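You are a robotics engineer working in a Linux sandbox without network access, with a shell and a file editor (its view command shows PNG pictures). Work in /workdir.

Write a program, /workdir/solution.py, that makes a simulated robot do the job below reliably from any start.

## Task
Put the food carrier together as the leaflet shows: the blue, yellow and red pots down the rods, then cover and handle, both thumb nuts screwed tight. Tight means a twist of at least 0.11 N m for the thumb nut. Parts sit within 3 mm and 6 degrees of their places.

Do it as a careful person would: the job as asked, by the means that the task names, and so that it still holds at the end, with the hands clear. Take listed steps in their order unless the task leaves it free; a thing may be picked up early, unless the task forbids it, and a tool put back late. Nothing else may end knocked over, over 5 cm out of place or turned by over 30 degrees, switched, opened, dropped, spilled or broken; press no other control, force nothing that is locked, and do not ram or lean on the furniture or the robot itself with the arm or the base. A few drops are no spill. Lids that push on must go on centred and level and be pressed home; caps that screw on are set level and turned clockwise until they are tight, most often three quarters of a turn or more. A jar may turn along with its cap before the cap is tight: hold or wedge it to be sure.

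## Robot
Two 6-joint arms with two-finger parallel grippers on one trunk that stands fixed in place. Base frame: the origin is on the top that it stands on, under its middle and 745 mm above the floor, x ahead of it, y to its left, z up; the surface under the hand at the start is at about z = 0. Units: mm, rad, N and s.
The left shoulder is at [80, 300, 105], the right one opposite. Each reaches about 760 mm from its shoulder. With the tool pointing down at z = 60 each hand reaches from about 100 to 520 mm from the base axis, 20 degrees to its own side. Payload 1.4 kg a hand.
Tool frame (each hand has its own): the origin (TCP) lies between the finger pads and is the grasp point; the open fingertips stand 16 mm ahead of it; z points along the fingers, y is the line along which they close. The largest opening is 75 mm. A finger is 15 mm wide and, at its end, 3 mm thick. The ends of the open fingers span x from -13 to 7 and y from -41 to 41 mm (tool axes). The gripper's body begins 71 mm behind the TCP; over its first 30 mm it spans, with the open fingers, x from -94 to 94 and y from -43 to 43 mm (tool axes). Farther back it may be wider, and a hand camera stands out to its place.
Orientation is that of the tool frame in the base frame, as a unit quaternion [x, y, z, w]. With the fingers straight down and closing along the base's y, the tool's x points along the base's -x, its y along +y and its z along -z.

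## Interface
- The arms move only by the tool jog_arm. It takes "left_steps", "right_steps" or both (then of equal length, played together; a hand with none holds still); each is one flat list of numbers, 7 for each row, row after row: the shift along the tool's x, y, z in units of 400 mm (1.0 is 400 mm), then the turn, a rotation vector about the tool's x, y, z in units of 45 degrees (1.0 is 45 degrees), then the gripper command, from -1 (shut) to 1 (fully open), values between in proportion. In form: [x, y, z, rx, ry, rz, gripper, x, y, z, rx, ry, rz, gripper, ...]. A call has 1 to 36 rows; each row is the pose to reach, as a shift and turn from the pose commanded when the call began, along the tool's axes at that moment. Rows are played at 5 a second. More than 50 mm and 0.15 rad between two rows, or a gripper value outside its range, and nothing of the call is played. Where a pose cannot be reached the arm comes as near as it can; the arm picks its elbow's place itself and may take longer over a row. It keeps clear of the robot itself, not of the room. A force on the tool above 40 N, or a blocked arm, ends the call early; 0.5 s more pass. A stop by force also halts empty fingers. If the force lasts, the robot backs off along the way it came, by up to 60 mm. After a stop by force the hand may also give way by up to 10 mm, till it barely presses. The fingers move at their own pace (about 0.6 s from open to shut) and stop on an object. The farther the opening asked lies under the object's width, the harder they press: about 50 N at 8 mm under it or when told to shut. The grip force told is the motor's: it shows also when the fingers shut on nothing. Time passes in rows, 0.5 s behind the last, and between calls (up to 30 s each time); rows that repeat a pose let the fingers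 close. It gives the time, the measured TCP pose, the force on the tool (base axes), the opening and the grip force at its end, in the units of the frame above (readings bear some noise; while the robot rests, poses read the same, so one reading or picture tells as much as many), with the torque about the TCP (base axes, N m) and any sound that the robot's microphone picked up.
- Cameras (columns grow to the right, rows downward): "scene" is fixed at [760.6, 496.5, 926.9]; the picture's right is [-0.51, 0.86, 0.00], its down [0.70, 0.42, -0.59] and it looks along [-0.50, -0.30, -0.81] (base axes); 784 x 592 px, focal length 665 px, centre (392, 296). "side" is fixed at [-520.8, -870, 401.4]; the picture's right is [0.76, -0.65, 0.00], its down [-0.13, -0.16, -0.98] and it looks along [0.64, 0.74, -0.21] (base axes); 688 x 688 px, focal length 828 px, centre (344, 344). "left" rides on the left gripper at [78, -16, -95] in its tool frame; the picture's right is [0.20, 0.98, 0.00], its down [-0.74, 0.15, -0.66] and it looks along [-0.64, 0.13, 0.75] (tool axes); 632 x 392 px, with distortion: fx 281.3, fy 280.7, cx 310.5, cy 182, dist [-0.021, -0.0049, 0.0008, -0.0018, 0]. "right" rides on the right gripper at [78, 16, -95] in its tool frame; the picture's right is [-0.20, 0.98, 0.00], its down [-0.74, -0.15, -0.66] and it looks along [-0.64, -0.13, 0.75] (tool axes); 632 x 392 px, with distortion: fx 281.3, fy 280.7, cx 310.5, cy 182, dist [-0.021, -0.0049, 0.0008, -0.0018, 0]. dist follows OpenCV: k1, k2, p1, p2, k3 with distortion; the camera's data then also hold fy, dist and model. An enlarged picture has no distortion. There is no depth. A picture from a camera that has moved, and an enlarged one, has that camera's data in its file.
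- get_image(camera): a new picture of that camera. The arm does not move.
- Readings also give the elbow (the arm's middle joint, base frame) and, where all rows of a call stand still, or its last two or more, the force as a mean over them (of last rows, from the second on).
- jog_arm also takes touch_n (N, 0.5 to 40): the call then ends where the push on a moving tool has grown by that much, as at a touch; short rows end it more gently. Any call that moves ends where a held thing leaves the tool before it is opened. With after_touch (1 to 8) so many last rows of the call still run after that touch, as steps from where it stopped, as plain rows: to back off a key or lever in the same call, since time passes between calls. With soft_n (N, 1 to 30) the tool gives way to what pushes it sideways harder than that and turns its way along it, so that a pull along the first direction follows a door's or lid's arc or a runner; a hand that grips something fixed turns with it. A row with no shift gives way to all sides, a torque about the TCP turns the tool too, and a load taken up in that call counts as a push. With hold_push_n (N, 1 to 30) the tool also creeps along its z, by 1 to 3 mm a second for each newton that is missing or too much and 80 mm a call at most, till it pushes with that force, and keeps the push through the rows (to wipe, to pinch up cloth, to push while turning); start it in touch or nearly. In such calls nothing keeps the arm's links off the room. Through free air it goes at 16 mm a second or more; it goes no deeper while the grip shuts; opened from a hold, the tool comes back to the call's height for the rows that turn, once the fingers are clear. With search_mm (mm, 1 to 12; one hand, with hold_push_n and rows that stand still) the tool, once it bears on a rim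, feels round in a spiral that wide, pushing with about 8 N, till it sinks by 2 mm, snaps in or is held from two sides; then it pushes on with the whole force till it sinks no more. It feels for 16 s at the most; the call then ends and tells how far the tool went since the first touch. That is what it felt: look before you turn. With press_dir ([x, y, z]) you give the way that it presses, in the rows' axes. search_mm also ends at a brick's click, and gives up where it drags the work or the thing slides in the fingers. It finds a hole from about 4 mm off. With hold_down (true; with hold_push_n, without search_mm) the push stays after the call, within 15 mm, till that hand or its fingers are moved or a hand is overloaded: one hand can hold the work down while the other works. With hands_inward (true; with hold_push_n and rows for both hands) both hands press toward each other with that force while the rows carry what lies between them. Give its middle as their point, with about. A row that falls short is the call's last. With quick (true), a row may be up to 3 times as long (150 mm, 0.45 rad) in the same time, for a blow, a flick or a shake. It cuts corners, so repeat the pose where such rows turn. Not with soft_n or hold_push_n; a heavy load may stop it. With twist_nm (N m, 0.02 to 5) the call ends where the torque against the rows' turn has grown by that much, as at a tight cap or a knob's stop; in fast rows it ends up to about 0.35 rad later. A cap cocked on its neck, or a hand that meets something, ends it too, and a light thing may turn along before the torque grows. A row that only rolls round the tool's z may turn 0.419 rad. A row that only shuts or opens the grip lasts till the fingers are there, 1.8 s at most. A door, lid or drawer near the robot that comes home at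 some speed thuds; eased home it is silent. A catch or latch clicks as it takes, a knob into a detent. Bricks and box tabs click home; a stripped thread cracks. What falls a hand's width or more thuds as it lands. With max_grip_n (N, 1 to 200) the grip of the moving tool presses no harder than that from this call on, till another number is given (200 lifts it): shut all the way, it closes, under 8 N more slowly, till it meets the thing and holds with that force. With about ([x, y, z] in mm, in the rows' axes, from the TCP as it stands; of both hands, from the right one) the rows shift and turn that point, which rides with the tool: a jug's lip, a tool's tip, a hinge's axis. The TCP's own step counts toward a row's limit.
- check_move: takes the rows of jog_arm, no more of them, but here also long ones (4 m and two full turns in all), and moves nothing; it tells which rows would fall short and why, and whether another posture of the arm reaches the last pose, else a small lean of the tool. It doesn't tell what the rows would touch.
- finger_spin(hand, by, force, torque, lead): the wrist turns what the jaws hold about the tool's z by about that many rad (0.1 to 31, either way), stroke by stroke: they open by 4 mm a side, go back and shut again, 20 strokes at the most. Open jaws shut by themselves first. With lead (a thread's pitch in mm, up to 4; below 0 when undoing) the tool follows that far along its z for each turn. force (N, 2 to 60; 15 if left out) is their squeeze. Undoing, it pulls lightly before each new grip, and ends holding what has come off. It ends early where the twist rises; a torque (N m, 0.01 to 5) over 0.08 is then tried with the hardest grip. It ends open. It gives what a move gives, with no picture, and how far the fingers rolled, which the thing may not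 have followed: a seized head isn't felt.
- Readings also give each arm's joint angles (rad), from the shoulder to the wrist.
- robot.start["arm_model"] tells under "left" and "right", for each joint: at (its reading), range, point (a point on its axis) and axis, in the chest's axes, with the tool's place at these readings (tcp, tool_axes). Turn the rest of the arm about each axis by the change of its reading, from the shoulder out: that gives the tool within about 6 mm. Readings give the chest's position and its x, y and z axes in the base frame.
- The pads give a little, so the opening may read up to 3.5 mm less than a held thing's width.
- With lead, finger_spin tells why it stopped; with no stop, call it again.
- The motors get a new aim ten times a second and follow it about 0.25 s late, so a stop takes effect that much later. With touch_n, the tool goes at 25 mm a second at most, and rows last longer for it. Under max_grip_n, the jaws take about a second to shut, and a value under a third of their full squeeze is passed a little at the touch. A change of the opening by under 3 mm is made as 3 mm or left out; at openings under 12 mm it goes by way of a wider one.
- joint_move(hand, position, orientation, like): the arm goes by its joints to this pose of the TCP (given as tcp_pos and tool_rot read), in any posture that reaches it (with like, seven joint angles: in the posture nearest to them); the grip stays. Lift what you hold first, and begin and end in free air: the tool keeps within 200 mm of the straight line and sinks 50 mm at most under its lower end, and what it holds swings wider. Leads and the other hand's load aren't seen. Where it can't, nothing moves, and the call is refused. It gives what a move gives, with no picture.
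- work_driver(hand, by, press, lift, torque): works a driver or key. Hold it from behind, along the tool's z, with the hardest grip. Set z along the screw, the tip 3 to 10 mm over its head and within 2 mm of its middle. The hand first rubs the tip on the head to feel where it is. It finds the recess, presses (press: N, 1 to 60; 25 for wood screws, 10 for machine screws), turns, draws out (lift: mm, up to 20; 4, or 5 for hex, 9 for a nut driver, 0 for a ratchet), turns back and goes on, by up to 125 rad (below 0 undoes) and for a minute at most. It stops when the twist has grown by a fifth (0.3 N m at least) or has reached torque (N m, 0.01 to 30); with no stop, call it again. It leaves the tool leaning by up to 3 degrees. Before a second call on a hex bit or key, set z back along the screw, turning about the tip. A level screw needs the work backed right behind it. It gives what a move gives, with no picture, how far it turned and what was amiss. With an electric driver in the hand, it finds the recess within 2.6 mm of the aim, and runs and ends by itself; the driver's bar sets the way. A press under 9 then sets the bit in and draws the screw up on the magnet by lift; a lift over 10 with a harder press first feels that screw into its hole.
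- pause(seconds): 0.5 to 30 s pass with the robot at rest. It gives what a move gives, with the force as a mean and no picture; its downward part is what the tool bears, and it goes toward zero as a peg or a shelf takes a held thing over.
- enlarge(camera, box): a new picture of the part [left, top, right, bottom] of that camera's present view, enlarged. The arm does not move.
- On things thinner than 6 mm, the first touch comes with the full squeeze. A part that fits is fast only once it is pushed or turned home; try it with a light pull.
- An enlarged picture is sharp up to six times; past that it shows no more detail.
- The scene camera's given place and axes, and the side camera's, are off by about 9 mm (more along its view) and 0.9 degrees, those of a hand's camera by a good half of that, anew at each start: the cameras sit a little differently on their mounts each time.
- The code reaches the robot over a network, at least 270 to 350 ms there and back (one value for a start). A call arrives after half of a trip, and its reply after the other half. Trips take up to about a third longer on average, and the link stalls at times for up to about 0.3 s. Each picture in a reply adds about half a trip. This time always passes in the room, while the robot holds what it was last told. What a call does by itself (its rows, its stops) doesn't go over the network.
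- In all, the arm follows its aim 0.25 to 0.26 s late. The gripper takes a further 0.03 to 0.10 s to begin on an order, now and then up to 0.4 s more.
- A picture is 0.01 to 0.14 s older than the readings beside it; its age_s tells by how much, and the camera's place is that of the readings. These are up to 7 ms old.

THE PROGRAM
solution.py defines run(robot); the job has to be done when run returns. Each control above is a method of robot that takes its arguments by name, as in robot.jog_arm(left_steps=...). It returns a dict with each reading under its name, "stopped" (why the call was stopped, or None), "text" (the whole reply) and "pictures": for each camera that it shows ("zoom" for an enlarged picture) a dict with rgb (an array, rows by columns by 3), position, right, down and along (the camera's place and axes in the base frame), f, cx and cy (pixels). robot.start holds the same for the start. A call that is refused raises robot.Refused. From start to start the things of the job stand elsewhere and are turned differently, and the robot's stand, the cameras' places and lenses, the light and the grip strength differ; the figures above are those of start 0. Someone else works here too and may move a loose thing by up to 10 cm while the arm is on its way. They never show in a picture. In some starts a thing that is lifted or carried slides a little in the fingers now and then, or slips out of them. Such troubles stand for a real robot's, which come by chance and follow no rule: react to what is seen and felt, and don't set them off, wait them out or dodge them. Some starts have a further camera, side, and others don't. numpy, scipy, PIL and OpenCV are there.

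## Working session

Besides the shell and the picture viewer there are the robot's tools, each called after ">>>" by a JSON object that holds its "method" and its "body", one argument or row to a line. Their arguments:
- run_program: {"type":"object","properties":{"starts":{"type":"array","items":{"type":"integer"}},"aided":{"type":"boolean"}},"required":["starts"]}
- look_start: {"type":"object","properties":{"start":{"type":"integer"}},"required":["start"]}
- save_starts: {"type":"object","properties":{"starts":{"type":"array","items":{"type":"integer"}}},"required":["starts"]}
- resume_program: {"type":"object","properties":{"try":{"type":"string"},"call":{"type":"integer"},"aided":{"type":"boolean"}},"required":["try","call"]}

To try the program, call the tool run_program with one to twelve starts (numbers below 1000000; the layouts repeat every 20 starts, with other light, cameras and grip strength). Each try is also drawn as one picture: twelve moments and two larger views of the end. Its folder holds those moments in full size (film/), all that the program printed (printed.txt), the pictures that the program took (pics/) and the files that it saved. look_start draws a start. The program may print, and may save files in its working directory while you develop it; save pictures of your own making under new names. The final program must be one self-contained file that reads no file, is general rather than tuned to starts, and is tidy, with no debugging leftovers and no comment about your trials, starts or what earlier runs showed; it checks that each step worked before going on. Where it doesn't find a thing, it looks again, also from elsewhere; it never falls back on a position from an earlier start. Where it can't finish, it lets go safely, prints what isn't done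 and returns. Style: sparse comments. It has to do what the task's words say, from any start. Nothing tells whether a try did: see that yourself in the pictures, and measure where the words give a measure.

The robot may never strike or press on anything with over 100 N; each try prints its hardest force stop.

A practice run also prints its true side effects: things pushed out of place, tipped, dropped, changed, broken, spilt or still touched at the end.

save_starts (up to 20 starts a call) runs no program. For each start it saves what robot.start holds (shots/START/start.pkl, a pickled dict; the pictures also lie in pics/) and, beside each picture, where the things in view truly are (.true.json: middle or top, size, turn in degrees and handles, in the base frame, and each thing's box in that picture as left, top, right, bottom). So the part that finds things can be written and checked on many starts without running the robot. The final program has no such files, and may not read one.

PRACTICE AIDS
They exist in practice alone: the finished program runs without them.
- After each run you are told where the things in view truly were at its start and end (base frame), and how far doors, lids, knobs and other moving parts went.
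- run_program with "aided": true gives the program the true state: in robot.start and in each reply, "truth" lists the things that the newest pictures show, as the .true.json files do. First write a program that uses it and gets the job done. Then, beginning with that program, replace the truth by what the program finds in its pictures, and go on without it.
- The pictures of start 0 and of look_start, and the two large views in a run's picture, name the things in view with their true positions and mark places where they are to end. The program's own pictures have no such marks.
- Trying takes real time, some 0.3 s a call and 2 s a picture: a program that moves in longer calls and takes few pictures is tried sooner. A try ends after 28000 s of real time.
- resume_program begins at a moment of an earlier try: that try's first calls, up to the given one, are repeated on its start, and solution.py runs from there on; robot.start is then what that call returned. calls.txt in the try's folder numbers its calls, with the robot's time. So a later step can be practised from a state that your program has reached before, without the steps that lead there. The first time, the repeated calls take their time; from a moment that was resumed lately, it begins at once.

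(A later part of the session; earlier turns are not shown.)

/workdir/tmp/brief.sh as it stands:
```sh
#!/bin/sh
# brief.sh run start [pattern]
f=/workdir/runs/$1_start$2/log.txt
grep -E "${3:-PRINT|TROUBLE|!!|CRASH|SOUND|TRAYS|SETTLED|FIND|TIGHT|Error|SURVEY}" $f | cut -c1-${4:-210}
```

>>> {"method": "run_program", "body": {
  "starts": [210,261,262,264,265,267,269,272,274,276,278,279],
  "aided": true
}}

```text
start 210: the program ran to its end; ended at 965 s after 548 calls; force stops 0; side effects: none; picture: runs/037_start210/film.png
truly, at the start (base frame, mm): carrier frame middle [390.0, 73.0, 76.0], turned -19.0 degrees; blue enamel pot middle [320.0, -133.0, 27.0], turned 0.0 degrees; yellow enamel pot middle [320.0, 537.0, 27.0], turned 0.0 degrees; red enamel pot middle [301.0, 380.0, 27.0], turned 13.0 degrees; enamel cover middle [320.0, -283.0, 20.0], turned 0.0 degrees; carrying handle middle [455.0, 462.0, 32.0], turned -90.0 degrees; thumb nut middle [452.0, -148.0, 13.0], turned -90.0 degrees; thumb nut middle [452.0, -228.0, 13.0], turned -90.0 degrees; cover tray middle [355.0, -208.0, 6.0], turned -90.0 degrees; pot tray middle [355.0, 462.0, 6.0], turned -90.0 degrees; food carrier leaflet middle [605.0, 127.0, 133.0], turned -90.0 degrees; pane tray middle [200.0, -203.0, -149.0], turned -90.0 degrees
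truly, at the end (base frame, mm): carrier frame middle [389.0, 72.0, 76.0], turned -18.0 degrees; blue enamel pot middle [389.0, 71.0, 28.0], turned -18.0 degrees; yellow enamel pot middle [389.0, 72.0, 68.0], turned -18.0 degrees; red enamel pot middle [389.0, 72.0, 108.0], turned -18.0 degrees; enamel cover middle [390.0, 73.0, 138.0], turned -18.0 degrees; carrying handle middle [389.0, 73.0, 164.0], turned 162.0 degrees; thumb nut middle [457.0, 50.0, 155.0], turned -26.0 degrees; thumb nut middle [320.0, 94.0, 155.0], turned 25.0 degrees; pot tray middle [355.0, 462.0, 6.0], turned -90.0 degrees; cover tray middle [355.0, -208.0, 6.0], turned -90.0 degrees; balcony door left sash middle [289.0, 741.0, 362.0], slid to 0.0 (shut 0.0, open 600.0); food carrier leaflet middle [605.0, 127.0, 133.0], turned -90.0 degrees
truly, parts that move: balcony door left sash slides from 0 (shut) to 600 (open) mm: 0 at the start, 0 to 0 on the way, 0 at the end

start 261: the program ran to its end; ended at 845 s after 508 calls; force stops 0; side effects: none; picture: runs/037_start261/film.png
truly, at the start (base frame, mm): carrier frame middle [389.0, 165.0, 76.0], turned -72.0 degrees; blue enamel pot middle [320.0, -83.0, 27.0], turned 0.0 degrees; yellow enamel pot middle [305.0, 605.0, 27.0], turned 2.0 degrees; red enamel pot middle [310.0, 455.0, 27.0], turned 2.0 degrees; enamel cover middle [320.0, -233.0, 20.0], turned 0.0 degrees; carrying handle middle [443.0, 535.0, 32.0], turned -88.0 degrees; thumb nut middle [452.0, -98.0, 13.0], turned -90.0 degrees; thumb nut middle [452.0, -178.0, 13.0], turned -90.0 degrees; cover tray middle [355.0, -158.0, 6.0], turned -90.0 degrees; food carrier leaflet middle [609.0, 262.0, 133.0], turned -91.0 degrees; pot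 tray middle [343.0, 532.0, 6.0], turned -88.0 degrees; linen tray middle [505.0, -153.0, -157.0], turned -90.0 degrees; airlock tray middle [505.0, 177.0, -277.0], turned -90.0 degrees
truly, at the end (base frame, mm): carrier frame middle [390.0, 162.0, 76.0], turned -64.0 degrees; blue enamel pot middle [391.0, 161.0, 28.0], turned -65.0 degrees; yellow enamel pot middle [390.0, 161.0, 68.0], turned -65.0 degrees; red enamel pot middle [391.0, 162.0, 108.0], turned -65.0 degrees; enamel cover middle [391.0, 162.0, 138.0], turned 116.0 degrees; carrying handle middle [390.0, 162.0, 164.0], turned 116.0 degrees; thumb nut middle [359.0, 227.0, 155.0], turned -87.0 degrees; thumb nut middle [421.0, 97.0, 155.0], turned -5.0 degrees; pot tray middle [343.0, 532.0, 6.0], turned -88.0 degrees; cover tray middle [355.0, -158.0, 6.0], turned -90.0 degrees; food carrier leaflet middle [609.0, 262.0, 133.0], turned -91.0 degrees; balcony door left sash middle [289.0, 791.0, 362.0], slid to 0.0 (shut 0.0, open 600.0)
truly, parts that move: balcony door left sash slides from 0 (shut) to 600 (open) mm: 0 at the start, 0 to 0 on the way, 0 at the end

start 262: the program ran to its end; ended at 1507 s after 750 calls; force stops 0; side effects: none; picture: runs/037_start262/film.png
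truly, at the start (base frame, mm): carrier frame middle [389.0, 120.0, 76.0], turned -177.0 degrees; blue enamel pot middle [317.0, -117.0, 27.0], turned 1.0 degrees; yellow enamel pot middle [308.0, 553.0, 27.0], turned 2.0 degrees; red enamel pot middle [313.0, 403.0, 27.0], turned 2.0 degrees; enamel cover middle [319.0, -267.0, 20.0], turned 1.0 degrees; carrying handle middle [445.0, 482.0, 32.0], turned -88.0 degrees; thumb nut middle [449.0, -130.0, 13.0], turned -89.0 degrees; thumb nut middle [450.0, -210.0, 13.0], turned -89.0 degrees; cover tray middle [353.0, -192.0, 6.0], turned -89.0 degrees; pot tray middle [345.0, 479.0, 6.0], turned -88.0 degrees; grooved pillar middle [296.0, -313.0, -110.0], turned -90.0 degrees; food carrier leaflet middle [611.0, 113.0, 133.0], turned -90.0 degrees; grooved pillar middle [232.0, -313.0, -110.0], turned -90.0 degrees; linen tray middle [505.0, -203.0, -157.0], turned -90.0 degrees; pane tray middle [200.0, -203.0, -149.0], turned -90.0 degrees
truly, at the end (base frame, mm): carrier frame middle [378.0, 260.0, 76.0], turned -74.0 degrees; blue enamel pot middle [379.0, 258.0, 28.0], turned 106.0 degrees; yellow enamel pot middle [377.0, 260.0, 68.0], turned 106.0 degrees; red enamel pot middle [378.0, 260.0, 108.0], turned 106.0 degrees; enamel cover middle [379.0, 258.0, 138.0], turned 106.0 degrees; carrying handle middle [426.0, 294.0, 151.0], turned -27.0 degrees; thumb nut middle [358.0, 329.0, 154.0], turned -23.0 degrees; thumb nut middle [450.0, -210.0, 13.0], turned -89.0 degrees; pot tray middle [343.0, 497.0, 6.0], turned -90.0 degrees; cover tray middle [353.0, -192.0, 6.0], turned -89.0 degrees; grooved pillar middle [296.0, -313.0, -110.0], turned -90.0 degrees; grooved pillar middle [232.0, -313.0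, -110.0], turned -90.0 degrees; balcony door left sash middle [289.0, 741.0, 362.0], slid to 0.0 (shut 0.0, open 600.0); food carrier leaflet middle [625.0, 112.0, 133.0], turned -90.0 degrees
truly, parts that move: balcony door left sash slides from 0 (shut) to 600 (open) mm: 0 at the start, 0 to 0 on the way, 0 at the end

start 264: the program ran to its end; ended at 800 s after 463 calls; force stops 0; side effects: none; picture: runs/037_start264/film.png
truly, at the start (base frame, mm): carrier frame middle [394.0, 165.0, 76.0], turned -116.0 degrees; blue enamel pot middle [318.0, -89.0, 27.0], turned -1.0 degrees; yellow enamel pot middle [320.0, 587.0, 27.0], turned 0.0 degrees; red enamel pot middle [320.0, 437.0, 27.0], turned 0.0 degrees; enamel cover middle [317.0, -239.0, 20.0], turned -1.0 degrees; carrying handle middle [455.0, 512.0, 32.0], turned -90.0 degrees; thumb nut middle [450.0, -105.0, 13.0], turned -91.0 degrees; thumb nut middle [449.0, -185.0, 13.0], turned -91.0 degrees; cover tray middle [353.0, -164.0, 6.0], turned -91.0 degrees; pot tray middle [355.0, 512.0, 6.0], turned -90.0 degrees; grooved pillar middle [296.0, -263.0, -110.0], turned -90.0 degrees; grooved pillar middle [232.0, -263.0, -110.0], turned -90.0 degrees; folded teal t-shirt middle [506.0, -148.0, -127.0], turned -89.0 degrees; folded teal t-shirt middle [505.0, -156.0, -148.0], turned -91.0 degrees; grooved pillar middle [168.0, -263.0, -110.0], turned -90.0 degrees; linen tray middle [505.0, -153.0, -157.0], turned -90.0 degrees
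truly, at the end (base frame, mm): carrier frame middle [393.0, 165.0, 76.0], turned -116.0 degrees; blue enamel pot middle [393.0, 166.0, 28.0], turned 65.0 degrees; yellow enamel pot middle [393.0, 165.0, 68.0], turned -116.0 degrees; red enamel pot middle [394.0, 165.0, 108.0], turned 64.0 degrees; enamel cover middle [394.0, 165.0, 138.0], turned 64.0 degrees; carrying handle middle [394.0, 165.0, 164.0], turned -115.0 degrees; thumb nut middle [362.0, 100.0, 155.0], turned 4.0 degrees; thumb nut middle [424.0, 230.0, 155.0], turned -77.0 degrees; pot tray middle [355.0, 512.0, 6.0], turned -90.0 degrees; cover tray middle [353.0, -164.0, 6.0], turned -91.0 degrees; grooved pillar middle [296.0, -263.0, -110.0], turned -90.0 degrees; grooved pillar middle [232.0, -263.0, -110.0], turned -90.0 degrees; grooved pillar middle [168.0, -263.0, -110.0], turned -90.0 degrees; food carrier leaflet middle [607.0, 172.0, 133.0], turned -89.0 degrees; grooved pillar middle [104.0, -263.0, -110.0], turned -90.0 degrees; balcony door left sash middle [289.0, 791.0, 362.0], slid to 0.0 (shut 0.0, open 600.0)
truly, parts that move: balcony door left sash slides from 0 (shut) to 600 (open) mm: 0 at the start, 0 to 0 on the way, 0 at the end

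start 265: the program ran to its end; ended at 748 s after 423 calls; force stops 0; side effects: none; picture: runs/037_start265/film.png
truly, at the start (base frame, mm): carrier frame middle [385.0, 116.0, 76.0], turned 9.0 degrees; blue enamel pot middle [320.0, -133.0, 27.0], turned 0.0 degrees; yellow enamel pot middle [310.0, 545.0, 27.0], turned -2.0 degrees; red enamel pot middle [279.0, 397.0, 27.0], turned -173.0 degrees; enamel cover middle [320.0, -283.0, 20.0], turned 0.0 degrees; carrying handle middle [442.0, 465.0, 32.0], turned -92.0 degrees; thumb nut middle [452.0, -148.0, 13.0], turned -90.0 degrees; thumb nut middle [452.0, -228.0, 13.0], turned -90.0 degrees; cover tray middle [355.0, -208.0, 6.0], turned -90.0 degrees; pot tray middle [342.0, 469.0, 6.0], turned -92.0 degrees; grooved pillar middle [296.0, -313.0, -110.0], turned -90.0 degrees; food carrier leaflet middle [605.0, 127.0, 133.0], turned -90.0 degrees; grooved pillar middle [232.0, -313.0, -110.0], turned -90.0 degrees; folded teal t-shirt middle [505.0, -206.0, -148.0], turned -91.0 degrees; linen tray middle [505.0, -203.0, -157.0], turned -90.0 degrees; grooved pillar middle [168.0, -313.0, -110.0], turned -90.0 degrees
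truly, at the end (base frame, mm): carrier frame middle [385.0, 116.0, 76.0], turned 10.0 degrees; blue enamel pot middle [385.0, 115.0, 28.0], turned 10.0 degrees; yellow enamel pot middle [384.0, 116.0, 68.0], turned 9.0 degrees; red enamel pot middle [385.0, 116.0, 108.0], turned -171.0 degrees; enamel cover middle [386.0, 116.0, 138.0], turned 10.0 degrees; carrying handle middle [384.0, 128.0, 161.0], turned -179.0 degrees; thumb nut middle [456.0, 128.0, 155.0], turned -126.0 degrees; thumb nut middle [452.0, -228.0, 13.0], turned -90.0 degrees; pot tray middle [342.0, 469.0, 6.0], turned -92.0 degrees; cover tray middle [355.0, -208.0, 6.0], turned -90.0 degrees; grooved pillar middle [296.0, -313.0, -110.0], turned -90.0 degrees; grooved pillar middle [232.0, -313.0, -110.0], turned -90.0 degrees; grooved pillar middle [168.0, -313.0, -110.0], turned -90.0 degrees; balcony door left sash middle [289.0, 741.0, 362.0], slid to 0.0 (shut 0.0, open 600.0); grooved pillar middle [104.0, -313.0, -110.0], turned -90.0 degrees; food carrier leaflet middle [605.0, 127.0, 133.0], turned -90.0 degrees
truly, parts that move: balcony door left sash slides from 0 (shut) to 600 (open) mm: 0 at the start, 0 to 0 on the way, 0 at the end

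start 267: the program ran to its end; ended at 945 s after 528 calls; force stops 0; side effects: none; picture: runs/037_start267/film.png
truly, at the start (base frame, mm): carrier frame middle [376.0, 119.0, 76.0], turned -85.0 degrees; blue enamel pot middle [320.0, -133.0, 27.0], turned 0.0 degrees; yellow enamel pot middle [307.0, 571.0, 27.0], turned -1.0 degrees; red enamel pot middle [263.0, 413.0, 27.0], turned 171.0 degrees; enamel cover middle [320.0, -283.0, 20.0], turned 0.0 degrees; carrying handle middle [442.0, 495.0, 32.0], turned -91.0 degrees; thumb nut middle [452.0, -148.0, 13.0], turned -90.0 degrees; thumb nut middle [452.0, -228.0, 13.0], turned -90.0 degrees; cover tray middle [355.0, -208.0, 6.0], turned -90.0 degrees; pot tray middle [342.0, 496.0, 6.0], turned -91.0 degrees; grooved pillar middle [296.0, -313.0, -110.0], turned -90.0 degrees; food carrier leaflet middle [609.0, 135.0, 133.0], turned -90.0 degrees; red glass pane middle [260.0, -218.0, -113.0], turned -90.0 degrees; grooved pillar middle [232.0, -313.0, -110.0], turned -90.0 degrees; folded teal t-shirt middle [506.0, -198.0, -127.0], turned -89.0 degrees; folded teal t-shirt middle [505.0, -206.0, -148.0], turned -91.0 degrees
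truly, at the end (base frame, mm): carrier frame middle [374.0, 117.0, 76.0], turned -79.0 degrees; blue enamel pot middle [376.0, 118.0, 28.0], turned 101.0 degrees; yellow enamel pot middle [374.0, 118.0, 68.0], turned -79.0 degrees; red enamel pot middle [375.0, 117.0, 108.0], turned -79.0 degrees; enamel cover middle [374.0, 118.0, 138.0], turned 101.0 degrees; carrying handle middle [375.0, 118.0, 164.0], turned 101.0 degrees; thumb nut middle [388.0, 47.0, 155.0], turned 26.0 degrees; thumb nut middle [360.0, 188.0, 155.0], turned 49.0 degrees; cover tray middle [355.0, -208.0, 6.0], turned -90.0 degrees; grooved pillar middle [296.0, -313.0, -110.0], turned -90.0 degrees; grooved pillar middle [232.0, -313.0, -110.0], turned -90.0 degrees; pot tray middle [342.0, 496.0, 6.0], turned -91.0 degrees; grooved pillar middle [168.0, -313.0, -110.0], turned -90.0 degrees; red glass pane middle [260.0, -218.0, -113.0], turned -90.0 degrees; pane tray middle [200.0, -203.0, -149.0], turned -90.0 degrees; folded teal t-shirt middle [506.0, -198.0, -127.0], turned -89.0 degrees
truly, parts that move: balcony door left sash slides from 0 (shut) to 600 (open) mm: 0 at the start, 0 to 0 on the way, 0 at the end

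start 269: the program ran to its end; ended at 822 s after 528 calls; force stops 0; side effects: none; picture: runs/037_start269/film.png
truly, at the start (base frame, mm): carrier frame middle [391.0, 64.0, 76.0], turned 125.0 degrees; blue enamel pot middle [320.0, -183.0, 27.0], turned 0.0 degrees; yellow enamel pot middle [320.0, 487.0, 27.0], turned 0.0 degrees; red enamel pot middle [305.0, 322.0, 27.0], turned 166.0 degrees; enamel cover middle [320.0, -333.0, 20.0], turned 0.0 degrees; carrying handle middle [455.0, 412.0, 32.0], turned -90.0 degrees; thumb nut middle [452.0, -198.0, 13.0], turned -90.0 degrees; thumb nut middle [452.0, -278.0, 13.0], turned -90.0 degrees; cover tray middle [355.0, -258.0, 6.0], turned -90.0 degrees; pot tray middle [355.0, 412.0, 6.0], turned -90.0 degrees; grooved pillar middle [296.0, -363.0, -110.0], turned -90.0 degrees; red glass pane middle [260.0, -268.0, -113.0], turned -90.0 degrees; folded teal t-shirt middle [506.0, -248.0, -127.0], turned -89.0 degrees; folded teal t-shirt middle [505.0, -256.0, -148.0], turned -91.0 degrees; grooved pillar middle [232.0, -363.0, -110.0], turned -90.0 degrees; food carrier leaflet middle [605.0, 77.0, 133.0], turned -90.0 degrees
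truly, at the end (base frame, mm): carrier frame middle [392.0, 63.0, 76.0], turned 131.0 degrees; blue enamel pot middle [393.0, 62.0, 28.0], turned -49.0 degrees; yellow enamel pot middle [393.0, 62.0, 68.0], turned -49.0 degrees; red enamel pot middle [394.0, 62.0, 108.0], turned 131.0 degrees; enamel cover middle [393.0, 64.0, 138.0], turned 131.0 degrees; carrying handle middle [393.0, 63.0, 164.0], turned 131.0 degrees; thumb nut middle [440.0, 9.0, 155.0], turned -58.0 degrees; thumb nut middle [345.0, 117.0, 155.0], turned -14.0 degrees; cover tray middle [355.0, -258.0, 6.0], turned -90.0 degrees; pot tray middle [355.0, 412.0, 6.0], turned -90.0 degrees; grooved pillar middle [296.0, -363.0, -110.0], turned -90.0 degrees; grooved pillar middle [232.0, -363.0, -110.0], turned -90.0 degrees; red glass pane middle [260.0, -268.0, -113.0], turned -90.0 degrees; grooved pillar middle [168.0, -363.0, -110.0], turned -90.0 degrees; green glass pane middle [140.0, -268.0, -113.0], turned -90.0 degrees; grooved pillar middle [104.0, -363.0, -110.0], turned -90.0 degrees
truly, parts that move: balcony door left sash slides from 0 (shut) to 600 (open) mm: 0 at the start, 0 to 0 on the way, 0 at the end

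start 272: the program ran to its end; ended at 993 s after 591 calls; force stops 0; side effects: none; picture: runs/037_start272/film.png
truly, at the start (base frame, mm): carrier frame middle [377.0, 164.0, 76.0], turned -96.0 degrees; blue enamel pot middle [320.0, -133.0, 27.0], turned 0.0 degrees; yellow enamel pot middle [320.0, 537.0, 27.0], turned 0.0 degrees; red enamel pot middle [320.0, 387.0, 27.0], turned 0.0 degrees; enamel cover middle [320.0, -283.0, 20.0], turned 0.0 degrees; carrying handle middle [455.0, 462.0, 32.0], turned -90.0 degrees; thumb nut middle [452.0, -148.0, 13.0], turned -90.0 degrees; thumb nut middle [452.0, -228.0, 13.0], turned -90.0 degrees; cover tray middle [355.0, -208.0, 6.0], turned -90.0 degrees; pot tray middle [355.0, 462.0, 6.0], turned -90.0 degrees; food carrier leaflet middle [607.0, 132.0, 133.0], turned -90.0 degrees; pane tray middle [200.0, -203.0, -149.0], turned -90.0 degrees
truly, at the end (base frame, mm): carrier frame middle [377.0, 160.0, 76.0], turned -89.0 degrees; blue enamel pot middle [376.0, 160.0, 28.0], turned 91.0 degrees; yellow enamel pot middle [377.0, 162.0, 68.0], turned -89.0 degrees; red enamel pot middle [377.0, 161.0, 108.0], turned -89.0 degrees; enamel cover middle [377.0, 160.0, 138.0], turned 91.0 degrees; carrying handle middle [376.0, 160.0, 164.0], turned -89.0 degrees; thumb nut middle [378.0, 88.0, 155.0], turned -74.0 degrees; thumb nut middle [375.0, 232.0, 155.0], turned -82.0 degrees; cover tray middle [355.0, -208.0, 6.0], turned -90.0 degrees; pot tray middle [355.0, 462.0, 6.0], turned -90.0 degrees; pane tray middle [200.0, -203.0, -149.0], turned -90.0 degrees; balcony door left sash middle [289.0, 741.0, 362.0], slid to 0.0 (shut 0.0, open 600.0); food carrier leaflet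 middle [607.0, 132.0, 133.0], turned -90.0 degrees
truly, parts that move: balcony door left sash slides from 0 (shut) to 600 (open) mm: 0 at the start, 0 to 0 on the way, 0 at the end

start 274: the program ran to its end; ended at 2215 s after 1101 calls; force stops 0; side effects: balcony door sash1 was changed; picture: runs/037_start274/film.png
truly, at the start (base frame, mm): carrier frame middle [392.0, 142.0, 76.0], turned -97.0 degrees; blue enamel pot middle [320.0, -133.0, 27.0], turned 0.0 degrees; yellow enamel pot middle [300.0, 543.0, 27.0], turned -1.0 degrees; red enamel pot middle [260.0, 382.0, 27.0], turned -88.0 degrees; enamel cover middle [320.0, -283.0, 20.0], turned 0.0 degrees; carrying handle middle [434.0, 466.0, 32.0], turned -91.0 degrees; thumb nut middle [452.0, -148.0, 13.0], turned -90.0 degrees; thumb nut middle [452.0, -228.0, 13.0], turned -90.0 degrees; cover tray middle [355.0, -208.0, 6.0], turned -90.0 degrees; pot tray middle [334.0, 467.0, 6.0], turned -91.0 degrees; grooved pillar middle [296.0, -313.0, -110.0], turned -90.0 degrees; food carrier leaflet middle [605.0, 127.0, 133.0], turned -90.0 degrees; grooved pillar middle [232.0, -313.0, -110.0], turned -90.0 degrees; linen tray middle [505.0, -203.0, -157.0], turned -90.0 degrees; pane tray middle [200.0, -203.0, -149.0], turned -90.0 degrees
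truly, at the end (base frame, mm): carrier frame middle [391.0, 142.0, 76.0], turned -95.0 degrees; blue enamel pot middle [391.0, 142.0, 28.0], turned 85.0 degrees; yellow enamel pot middle [392.0, 142.0, 68.0], turned -95.0 degrees; red enamel pot middle [390.0, 143.0, 108.0], turned -95.0 degrees; enamel cover middle [391.0, 143.0, 138.0], turned 85.0 degrees; carrying handle middle [411.0, 162.0, 144.0], turned -92.0 degrees; thumb nut middle [452.0, -148.0, 13.0], turned -90.0 degrees; thumb nut middle [263.0, -1.0, 8.0], turned -28.0 degrees; pot tray middle [334.0, 467.0, 6.0], turned -91.0 degrees; balcony door left sash middle [321.0, 741.0, 362.0], slid to 32.6 (shut 0.0, open 600.0); cover tray middle [355.0, -208.0, 6.0], turned -90.0 degrees; grooved pillar middle [296.0, -313.0, -110.0], turned -90.0 degrees; grooved pillar middle [232.0, -313.0, -110.0], turned -90.0 degrees; pane tray middle [200.0, -203.0, -149.0], turned -90.0 degrees
truly, parts that move: balcony door left sash slides from 0 (shut) to 600 (open) mm: 0 at the start, 0 to 32.6 on the way, 32.6 at the end

start 276: the program ran to its end; ended at 1016 s after 552 calls; force stops 0; side effects: none; picture: runs/037_start276/film.png
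truly, at the start (base frame, mm): carrier frame middle [387.0, 164.0, 76.0], turned -74.0 degrees; blue enamel pot middle [320.0, -133.0, 27.0], turned 0.0 degrees; yellow enamel pot middle [320.0, 537.0, 27.0], turned 0.0 degrees; red enamel pot middle [320.0, 387.0, 27.0], turned 0.0 degrees; enamel cover middle [320.0, -283.0, 20.0], turned 0.0 degrees; carrying handle middle [455.0, 462.0, 32.0], turned -90.0 degrees; thumb nut middle [452.0, -148.0, 13.0], turned -90.0 degrees; thumb nut middle [452.0, -228.0, 13.0], turned -90.0 degrees; cover tray middle [355.0, -208.0, 6.0], turned -90.0 degrees; pot tray middle [355.0, 462.0, 6.0], turned -90.0 degrees; grooved pillar middle [296.0, -313.0, -110.0], turned -90.0 degrees; food carrier leaflet middle [607.0, 121.0, 133.0], turned -89.0 degrees; folded teal t-shirt middle [506.0, -198.0, -127.0], turned -89.0 degrees; folded teal t-shirt middle [505.0, -206.0, -148.0], turned -91.0 degrees; linen tray middle [505.0, -203.0, -157.0], turned -90.0 degrees; pane tray middle [200.0, -203.0, -149.0], turned -90.0 degrees
truly, at the end (base frame, mm): carrier frame middle [386.0, 165.0, 76.0], turned -73.0 degrees; blue enamel pot middle [387.0, 164.0, 68.0], turned -73.0 degrees; yellow enamel pot middle [387.0, 164.0, 108.0], turned -73.0 degrees; red enamel pot middle [386.0, 165.0, 28.0], turned -73.0 degrees; enamel cover middle [386.0, 165.0, 138.0], turned -73.0 degrees; carrying handle middle [387.0, 165.0, 164.0], turned 107.0 degrees; thumb nut middle [365.0, 233.0, 155.0], turned -22.0 degrees; thumb nut middle [407.0, 96.0, 155.0], turned 8.0 degrees; pot tray middle [355.0, 462.0, 6.0], turned -90.0 degrees; cover tray middle [355.0, -208.0, 6.0], turned -90.0 degrees; grooved pillar middle [296.0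, -313.0, -110.0], turned -90.0 degrees; balcony door left sash middle [289.0, 741.0, 362.0], slid to 0.0 (shut 0.0, open 600.0); food carrier leaflet middle [607.0, 121.0, 133.0], turned -89.0 degrees; pane tray middle [200.0, -203.0, -149.0], turned -90.0 degrees
truly, parts that move: balcony door left sash slides from 0 (shut) to 600 (open) mm: 0 at the start, 0 to 0 on the way, 0 at the end; brown carton back bottom flap turns from 90 (shut) to 0 (open) degrees: 0 at the start, 0 to 0 on the way, 0 at the end; brown carton front bottom flap turns from 90 (shut) to 0 (open) degrees: 0 at the start, 0 to 0 on the way, 0 at the end; brown carton left bottom flap turns from 90 (shut) to 0 (open) degrees: 0 at the start, 0 to 0 on the way, 0 at the end

start 278: the program ran to its end; ended at 919 s after 537 calls; force stops 0; side effects: none; picture: runs/037_start278/film.png
truly, at the start (base frame, mm): carrier frame middle [376.0, 121.0, 76.0], turned -73.0 degrees; blue enamel pot middle [317.0, -146.0, 27.0], turned 0.0 degrees; yellow enamel pot middle [320.0, 537.0, 27.0], turned 0.0 degrees; red enamel pot middle [320.0, 387.0, 27.0], turned 0.0 degrees; enamel cover middle [317.0, -296.0, 20.0], turned 0.0 degrees; carrying handle middle [455.0, 462.0, 32.0], turned -90.0 degrees; thumb nut middle [449.0, -161.0, 13.0], turned -90.0 degrees; thumb nut middle [449.0, -241.0, 13.0], turned -90.0 degrees; cover tray middle [352.0, -221.0, 6.0], turned -90.0 degrees; pot tray middle [355.0, 462.0, 6.0], turned -90.0 degrees; grooved pillar middle [296.0, -313.0, -110.0], turned -90.0 degrees; food carrier leaflet middle [605.0, 127.0, 133.0], turned -90.0 degrees; grooved pillar middle [232.0, -313.0, -110.0], turned -90.0 degrees; folded teal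 t-shirt middle [506.0, -198.0, -127.0], turned -89.0 degrees; folded teal t-shirt middle [505.0, -206.0, -148.0], turned -91.0 degrees; linen tray middle [505.0, -203.0, -157.0], turned -90.0 degrees
truly, at the end (base frame, mm): carrier frame middle [375.0, 121.0, 76.0], turned -70.0 degrees; blue enamel pot middle [376.0, 120.0, 28.0], turned -70.0 degrees; yellow enamel pot middle [376.0, 121.0, 68.0], turned -70.0 degrees; red enamel pot middle [375.0, 121.0, 108.0], turned -70.0 degrees; enamel cover middle [375.0, 122.0, 138.0], turned 110.0 degrees; carrying handle middle [376.0, 121.0, 164.0], turned 110.0 degrees; thumb nut middle [400.0, 54.0, 155.0], turned 39.0 degrees; thumb nut middle [350.0, 189.0, 155.0], turned -3.0 degrees; pot tray middle [355.0, 462.0, 6.0], turned -90.0 degrees; cover tray middle [352.0, -221.0, 6.0], turned -90.0 degrees; grooved pillar middle [296.0, -313.0, -110.0], turned -90.0 degrees; grooved pillar middle [232.0, -313.0, -110.0], turned -90.0 degrees; grooved pillar middle [168.0, -313.0, -110.0], turned -90.0 degrees; balcony door left sash middle [289.0, 741.0, 362.0], slid to 0.0 (shut 0.0, open 600.0); grooved pillar middle [104.0, -313.0, -110.0], turned -90.0 degrees; food carrier leaflet middle [605.0, 127.0, 133.0], turned -90.0 degrees
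truly, parts that move: balcony door left sash slides from 0 (shut) to 600 (open) mm: 0 at the start, 0 to 0 on the way, 0 at the end

start 279: the program ran to its end; ended at 1042 s after 576 calls; force stops 0; side effects: none; picture: runs/037_start279/film.png
truly, at the start (base frame, mm): carrier frame middle [378.0, 155.0, 76.0], turned 74.0 degrees; blue enamel pot middle [320.0, -133.0, 27.0], turned 0.0 degrees; yellow enamel pot middle [320.0, 537.0, 27.0], turned 0.0 degrees; red enamel pot middle [320.0, 387.0, 27.0], turned 0.0 degrees; enamel cover middle [320.0, -283.0, 20.0], turned 0.0 degrees; carrying handle middle [455.0, 462.0, 32.0], turned -90.0 degrees; thumb nut middle [452.0, -148.0, 13.0], turned -90.0 degrees; thumb nut middle [452.0, -228.0, 13.0], turned -90.0 degrees; cover tray middle [355.0, -208.0, 6.0], turned -90.0 degrees; pot tray middle [355.0, 462.0, 6.0], turned -90.0 degrees; grooved pillar middle [296.0, -313.0, -110.0], turned -90.0 degrees; food carrier leaflet middle [609.0, 125.0, 133.0], turned -89.0 degrees; grooved pillar middle [232.0, -313.0, -110.0], turned -90.0 degrees; folded teal t-shirt middle [505.0, -206.0, -148.0], turned -91.0 degrees; linen tray middle [505.0, -203.0, -157.0], turned -90.0 degrees; grooved pillar middle [168.0, -313.0, -110.0], turned -90.0 degrees
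truly, at the end (base frame, mm): carrier frame middle [378.0, 156.0, 76.0], turned 74.0 degrees; blue enamel pot middle [379.0, 156.0, 28.0], turned 74.0 degrees; yellow enamel pot middle [380.0, 156.0, 68.0], turned -106.0 degrees; red enamel pot middle [379.0, 157.0, 108.0], turned -106.0 degrees; enamel cover middle [380.0, 156.0, 138.0], turned 74.0 degrees; carrying handle middle [378.0, 155.0, 164.0], turned -107.0 degrees; thumb nut middle [399.0, 225.0, 155.0], turned -22.0 degrees; thumb nut middle [358.0, 87.0, 155.0], turned -26.0 degrees; pot tray middle [355.0, 462.0, 6.0], turned -90.0 degrees; cover tray middle [355.0, -208.0, 6.0], turned -90.0 degrees; grooved pillar middle [296.0, -313.0, -110.0], turned -90.0 degrees; grooved pillar middle [232.0, -313.0, -110.0], turned -90.0 degrees; grooved pillar middle [168.0, -313.0, -110.0], turned -90.0 degrees; balcony door left sash middle [289.0, 741.0, 362.0], slid to 0.0 (shut 0.0, open 600.0); food carrier leaflet middle [609.0, 125.0, 133.0], turned -89.0 degrees
truly, parts that move: balcony door left sash slides from 0 (shut) to 600 (open) mm: 0 at the start, 0 to 0 on the way, 0 at the end
```

```bash
cd /workdir; for s in 210 261 264 267 269 272 276 278 279; do echo "== $s"; tmp/brief.sh 037 $s "PRINT|CRASH|SABOTAGE |STAYED|!!|SOUND" 110 | cut -c7-; done
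```

```text
== 210
c216 SABOTAGE askew handle
c222 PRINT handle: it cannot go on as it is held
c239 SABOTAGE swing -13
c316 STAYED False (1.0 12.5 139.1 yaw -13.2 tilt 2.6) (383.8 61.0 139.1 yaw 147.6 tilt 2.5) TRUE [383.0,
c316 PRINT handle: it has left its place
c424 STAYED True (0.0 -0.0 137.4 yaw -0.0 tilt 0.0) (388.3 72.1 137.4 yaw 162.5 tilt 0.1) TRUE [389.0, 7
c429 PRINT second thumb nut: it is no longer where it was
c448 PRINT second thumb nut: it is no longer where it was
c487 PRINT second thumb nut: it is out of sight
c513 PRINT second thumb nut: it is out of sight
c548 STAYED True (-0.0 -0.0 137.4 yaw -0.0 tilt 0.0) (388.3 72.3 137.5 yaw 162.7 tilt 0.1) TRUE [389.0, 
c548 PRINT The food carrier is put together; the thumb nuts are tight at 0.00 and 0.00 N m.
== 261
c123 SABOTAGE askew red pot
c130 PRINT red pot: it cannot go on as it is held
c239 SABOTAGE swing 13
c337 STAYED False (2.6 -16.2 134.8 yaw 13.1 tilt 2.6) (406.4 172.8 134.8 yaw 120.9 tilt 2.7) TRUE [405.0
c337 PRINT handle: it has left its place
c445 STAYED True (-0.0 0.0 137.4 yaw -0.0 tilt 0.0) (393.2 162.3 137.3 yaw 115.3 tilt 0.1) TRUE [390.0, 
c508 STAYED True (-0.0 0.0 137.4 yaw -0.0 tilt 0.0) (393.3 161.8 137.4 yaw 115.6 tilt 0.1) TRUE [390.0, 
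c508 PRINT The food carrier is put together; the thumb nuts are tight at 0.00 and 0.00 N m.
== 264
c178 SABOTAGE askew cover
c184 PRINT cover: it cannot go on as it is held
c248 SABOTAGE swing 13
c310 STAYED False (4.2 -19.7 139.4 yaw 12.9 tilt 2.3) (420.2 163.3 139.2 yaw 76.7 tilt 2.4) TRUE [409.0,
c310 PRINT handle: it has left its place
c419 STAYED True (0.0 0.0 137.4 yaw 0.0 tilt 0.0) (401.1 168.1 137.3 yaw 64.4 tilt 0.1) TRUE [394.0, 165
c463 STAYED True (0.0 0.0 137.4 yaw 0.0 tilt 0.0) (400.8 168.7 137.3 yaw 64.3 tilt 0.1) TRUE [394.0, 165
c463 PRINT The food carrier is put together; the thumb nuts are tight at 0.00 and 0.00 N m.
== 267
c127 SABOTAGE askew red pot
c134 PRINT red pot: it cannot go on as it is held
c238 SABOTAGE swing -9
c359 STAYED False (0.4 13.6 136.2 yaw -9.6 tilt 2.5) (360.6 120.7 135.9 yaw 85.2 tilt 2.5) TRUE [363.0, 
c359 PRINT handle: it has left its place
c472 STAYED True (0.0 -0.0 137.4 yaw 0.0 tilt 0.0) (372.9 119.2 137.2 yaw 101.3 tilt 0.1) TRUE [375.0, 1
c528 STAYED True (0.0 -0.0 137.4 yaw 0.0 tilt 0.0) (372.9 118.9 137.2 yaw 101.1 tilt 0.1) TRUE [375.0, 1
c528 PRINT The food carrier is put together; the thumb nuts are tight at 0.00 and 0.00 N m.
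== 269
c236 SABOTAGE swing 9
c358 STAYED False (0.0 -8.1 137.4 yaw 8.5 tilt 2.6) (393.7 71.5 137.4 yaw 134.4 tilt 2.7) TRUE [401.0, 7
c358 PRINT handle: it has left its place
c467 STAYED True (0.0 0.0 137.4 yaw 0.0 tilt 0.0) (388.7 65.5 137.4 yaw 131.7 tilt 0.2) TRUE [393.0, 63.
c528 STAYED True (0.0 -0.0 137.4 yaw 0.0 tilt 0.0) (388.7 65.3 137.4 yaw 131.6 tilt 0.1) TRUE [393.0, 63
c528 PRINT The food carrier is put together; the thumb nuts are tight at 0.00 and 0.00 N m.
== 272
c246 SABOTAGE swing 13
c291 PRINT first thumb nut: it is no longer where it was
c387 STAYED False (3.3 -15.9 134.8 yaw 15.1 tilt 2.7) (393.4 163.7 134.9 yaw 97.7 tilt 2.8) TRUE [394.0,
c387 PRINT handle: it has left its place
c532 STAYED True (0.0 -0.0 137.4 yaw 0.0 tilt 0.0) (376.4 158.0 137.5 yaw 91.1 tilt 0.1) TRUE [376.0, 16
c591 STAYED True (-0.0 -0.0 137.4 yaw 0.0 tilt 0.0) (376.4 157.6 137.5 yaw 90.9 tilt 0.1) TRUE [376.0, 1
c591 PRINT The food carrier is put together; the thumb nuts are tight at 0.00 and 0.00 N m.
== 276
c236 SABOTAGE askew cover
c242 PRINT cover: it cannot go on as it is held
c300 SABOTAGE swing 24
c381 STAYED False (7.4 -27.8 137.8 yaw 24.0 tilt 2.9) (406.5 180.0 137.7 yaw 130.1 tilt 2.9) TRUE [414.0
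c381 PRINT handle: it has left its place
c505 STAYED True (-0.0 0.0 137.4 yaw 0.0 tilt 0.0) (381.3 165.7 137.3 yaw 106.9 tilt 0.1) TRUE [387.0, 1
c552 STAYED True (-0.0 0.0 137.4 yaw 0.0 tilt 0.0) (381.3 164.7 137.3 yaw 107.0 tilt 0.0) TRUE [387.0, 1
c552 PRINT The food carrier is put together; the thumb nuts are tight at 0.00 and 0.00 N m.
== 278
c141 SABOTAGE askew red pot
c148 PRINT red pot: it cannot go on as it is held
c268 SABOTAGE swing -9
c375 STAYED False (1.2 10.3 135.0 yaw -9.2 tilt 2.3) (371.0 120.9 135.0 yaw 97.8 tilt 2.3) TRUE [366.0, 
c375 PRINT handle: it has left its place
c491 STAYED True (-0.0 0.0 137.4 yaw -0.0 tilt 0.0) (380.5 123.0 137.4 yaw 110.4 tilt 0.0) TRUE [376.0, 
c537 STAYED True (-0.0 0.0 137.4 yaw -0.0 tilt 0.0) (380.6 123.0 137.5 yaw 110.4 tilt 0.1) TRUE [376.0, 
c537 PRINT The food carrier is put together; the thumb nuts are tight at 0.00 and 0.00 N m.
== 279
c151 SABOTAGE askew red pot
c158 PRINT red pot: it cannot go on as it is held
c211 PRINT cover: it is no longer where it was
c297 SABOTAGE swing -13
c407 STAYED False (3.7 13.6 137.5 yaw -12.4 tilt 2.3) (365.4 165.6 137.4 yaw 60.5 tilt 2.3) TRUE [363.0,
c407 PRINT handle: it has left its place
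c476 !! stopped in row 7 (left hand): the held thing left the tool; the commanded pose is now the measur
c476 PRINT first thumb nut: the left arm was stopped in row 7 (left hand): the held thing left the tool;
c532 STAYED True (0.0 0.0 137.4 yaw 0.0 tilt 0.0) (378.6 158.6 137.3 yaw 73.1 tilt 0.1) TRUE [378.0, 156
c576 STAYED True (0.0 0.0 137.4 yaw 0.0 tilt 0.0) (378.5 158.5 137.3 yaw 73.3 tilt 0.1) TRUE [378.0, 155
c576 PRINT The food carrier is put together; the thumb nuts are tight at 0.00 and 0.00 N m.
```

```bash
cd /workdir; grep -E "found|TRAYS|matches pot" runs/037_start276/log.txt | head -20 | cut -c1-260; echo; for f in runs/03[67]_start*/log.txt runs/031_start*/log.txt; do echo $f $(grep TRAYS $f | head -1 | grep -oE "\('(blue|yellow|red) pot', '[-0-9.]+'" | tr -d "(',"); done | cut -c6-
```

```text
   12 c5   matches pot [360.   0.] (240, 750) [('0.75', 0, (301, -93)), ('0.74', 0, (297, 575)), ('0.70', 0, (289, -233)), ('0.62', 0, (360, 203))] 1.7s
   12 c10   matches pot [ 317. -128.] (35, 35) [('0.82', 0, (317, -127)), ('0.82', 0, (317, -127))] 0.2s
   12 c11   matches pot [313. 542.] (35, 35) [('0.78', 0, (313, 542)), ('0.78', 0, (313, 542))] 0.2s
   12 c13   matches pot [360.   0.] (240, 750) [('0.75', 0, (316, -128)), ('0.74', 0, (311, 541)), ('0.70', 0, (303, -267)), ('0.62', 0, (372, 168))] 2.9s
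   32 c16   matches pot [360.   0.] (130, 130) [('0.71', 0, (317, -128))] 0.3s
   40 c19   matches pot [400   0] (130, 130) [] 0.3s
   47 c22   matches pot [220   0] (130, 130) [('0.74', 0, (318, -129))] 0.3s
   57 c26   matches pot [ 400 -160] (130, 130) [('0.83', 0, (317, -130))] 0.3s
   66 c30   matches pot [400 160] (130, 130) [] 0.3s
   77 c34   matches pot [ 220 -160] (130, 130) [('0.81', 0, (315, -131))] 0.3s
   88 c38   matches pot [220 160] (130, 130) [] 0.3s
   97 c42   matches pot [ 400 -320] (130, 130) [] 0.3s
  106 c46   matches pot [400 320] (130, 130) [('0.82', 0, (316, 391))] 0.3s
  106 c47   matches pot [317. 391.] (35, 35) [('0.82', 0, (315, 391)), ('0.82', 0, (315, 391))] 0.1s
  150 c62 found frame (381.9 165.4 -0.0 yaw 105.7 tilt 0.0) 0.00 TRUE [387.0, 164.0, 76.0] yaw -74.0 tilt 0 err [-5.   1.4  0.5]
  150 c62 found pot (314.6 -131.7 5.1 yaw -0.0 tilt 0.1) 1.64 TRUE [320.0, -133.0, 27.0] yaw 0.0 tilt 0 err [-5.4  1.3 -0.4]
  150 c62 found pot (315.9 538.7 4.8 yaw -0.1 tilt 0.0) 0.62 TRUE [320.0, 537.0, 27.0] yaw 0.0 tilt 0 err [-4.1  1.7 -0.7]
  150 c62 found pot (314.7 388.7 4.6 yaw -0.2 tilt 0.1) 2.00 TRUE [320.0, 387.0, 27.0] yaw 0.0 tilt 0 err [-5.2  1.7 -0.9]
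  150 c62 found cover (314.6 -281.4 5.0 yaw -0.0 tilt 0.0) 0.00 TRUE [320.0, -283.0, 20.0] yaw 0.0 tilt 0 err [-5.4  1.6 -0.5]
  150 c62 found handle (449.8 463.6 5.5 yaw 89.7 tilt 0.0) 0.00 TRUE [455.0, 462.0, 32.0] yaw -90.0 tilt 0 err [-5.2  1.6  0.5]

036_start210/log.txt blue pot 2.47 yellow pot 0.63 red pot 0.38
036_start261/log.txt blue pot 2.26 yellow pot 0.63 red pot 0.26
036_start262/log.txt blue pot 2.40 yellow pot 0.59 red pot 0.29
036_start264/log.txt blue pot 2.39 yellow pot 0.63 red pot 0.29
036_start265/log.txt blue pot 2.65 yellow pot 0.66 red pot 0.28
036_start267/log.txt blue pot 2.35 yellow pot 0.70 red pot 0.16
036_start269/log.txt blue pot 2.24 yellow pot 0.72 red pot 0.16
036_start272/log.txt blue pot 2.03 yellow pot 0.62 red pot 0.19
036_start274/log.txt blue pot 2.38 yellow pot 0.60 red pot 0.21
036_start276/log.txt blue pot 1.64 yellow pot 0.62 red pot 0.41
036_start278/log.txt blue pot 2.41 yellow pot 0.63 red pot 0.26
036_start279/log.txt blue pot 2.47 yellow pot 0.59 red pot 0.23
037_start210/log.txt blue pot 2.44 yellow pot 0.63 red pot 0.38
037_start261/log.txt blue pot 2.26 yellow pot 0.63 red pot 0.26
037_start262/log.txt blue pot 2.40 yellow pot 0.59 red pot 0.29
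037_start264/log.txt blue pot 2.39 yellow pot 0.63 red pot 0.29
037_start265/log.txt blue pot 2.65 yellow pot 0.66 red pot 0.28
037_start267/log.txt blue pot 2.35 yellow pot 0.69 red pot 0.16
037_start269/log.txt blue pot 2.23 yellow pot 0.72 red pot 0.16
037_start272/log.txt blue pot 2.02 yellow pot 0.62 red pot 0.19
037_start274/log.txt blue pot 2.40 yellow pot 0.59 red pot 0.21
037_start276/log.txt blue pot 2.00 yellow pot 1.64 red pot 0.62
037_start278/log.txt blue pot 2.41 yellow pot 0.63 red pot 0.26
037_start279/log.txt blue pot 2.47 yellow pot 0.59 red pot 0.23
031_start42/log.txt blue pot 3.14 yellow pot 0.81 red pot 0.27
031_start43/log.txt blue pot 2.40 yellow pot 0.59 red pot 0.34
031_start44/log.txt blue pot 2.27 yellow pot 0.57 red pot 0.32
031_start46/log.txt blue pot 2.46 yellow pot 0.67 red pot 0.27
031_start47/log.txt blue pot 2.19 yellow pot 0.72 red pot 0.17
031_start48/log.txt blue pot 2.24 yellow pot 0.60 red pot 0.31
031_start49/log.txt blue pot 2.54 yellow pot 0.60 red pot 0.29
031_start50/log.txt blue pot 2.20 yellow pot 0.54 red pot 0.23
031_start51/log.txt blue pot 2.21 yellow pot 0.69 red pot 0.20
031_start52/log.txt blue pot 2.56 yellow pot 0.66 red pot 0.27
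031_start55/log.txt blue pot 2.19 yellow pot 0.64 red pot 0.20
031_start58/log.txt blue pot 2.62 yellow pot 0.64 red pot 0.25
```

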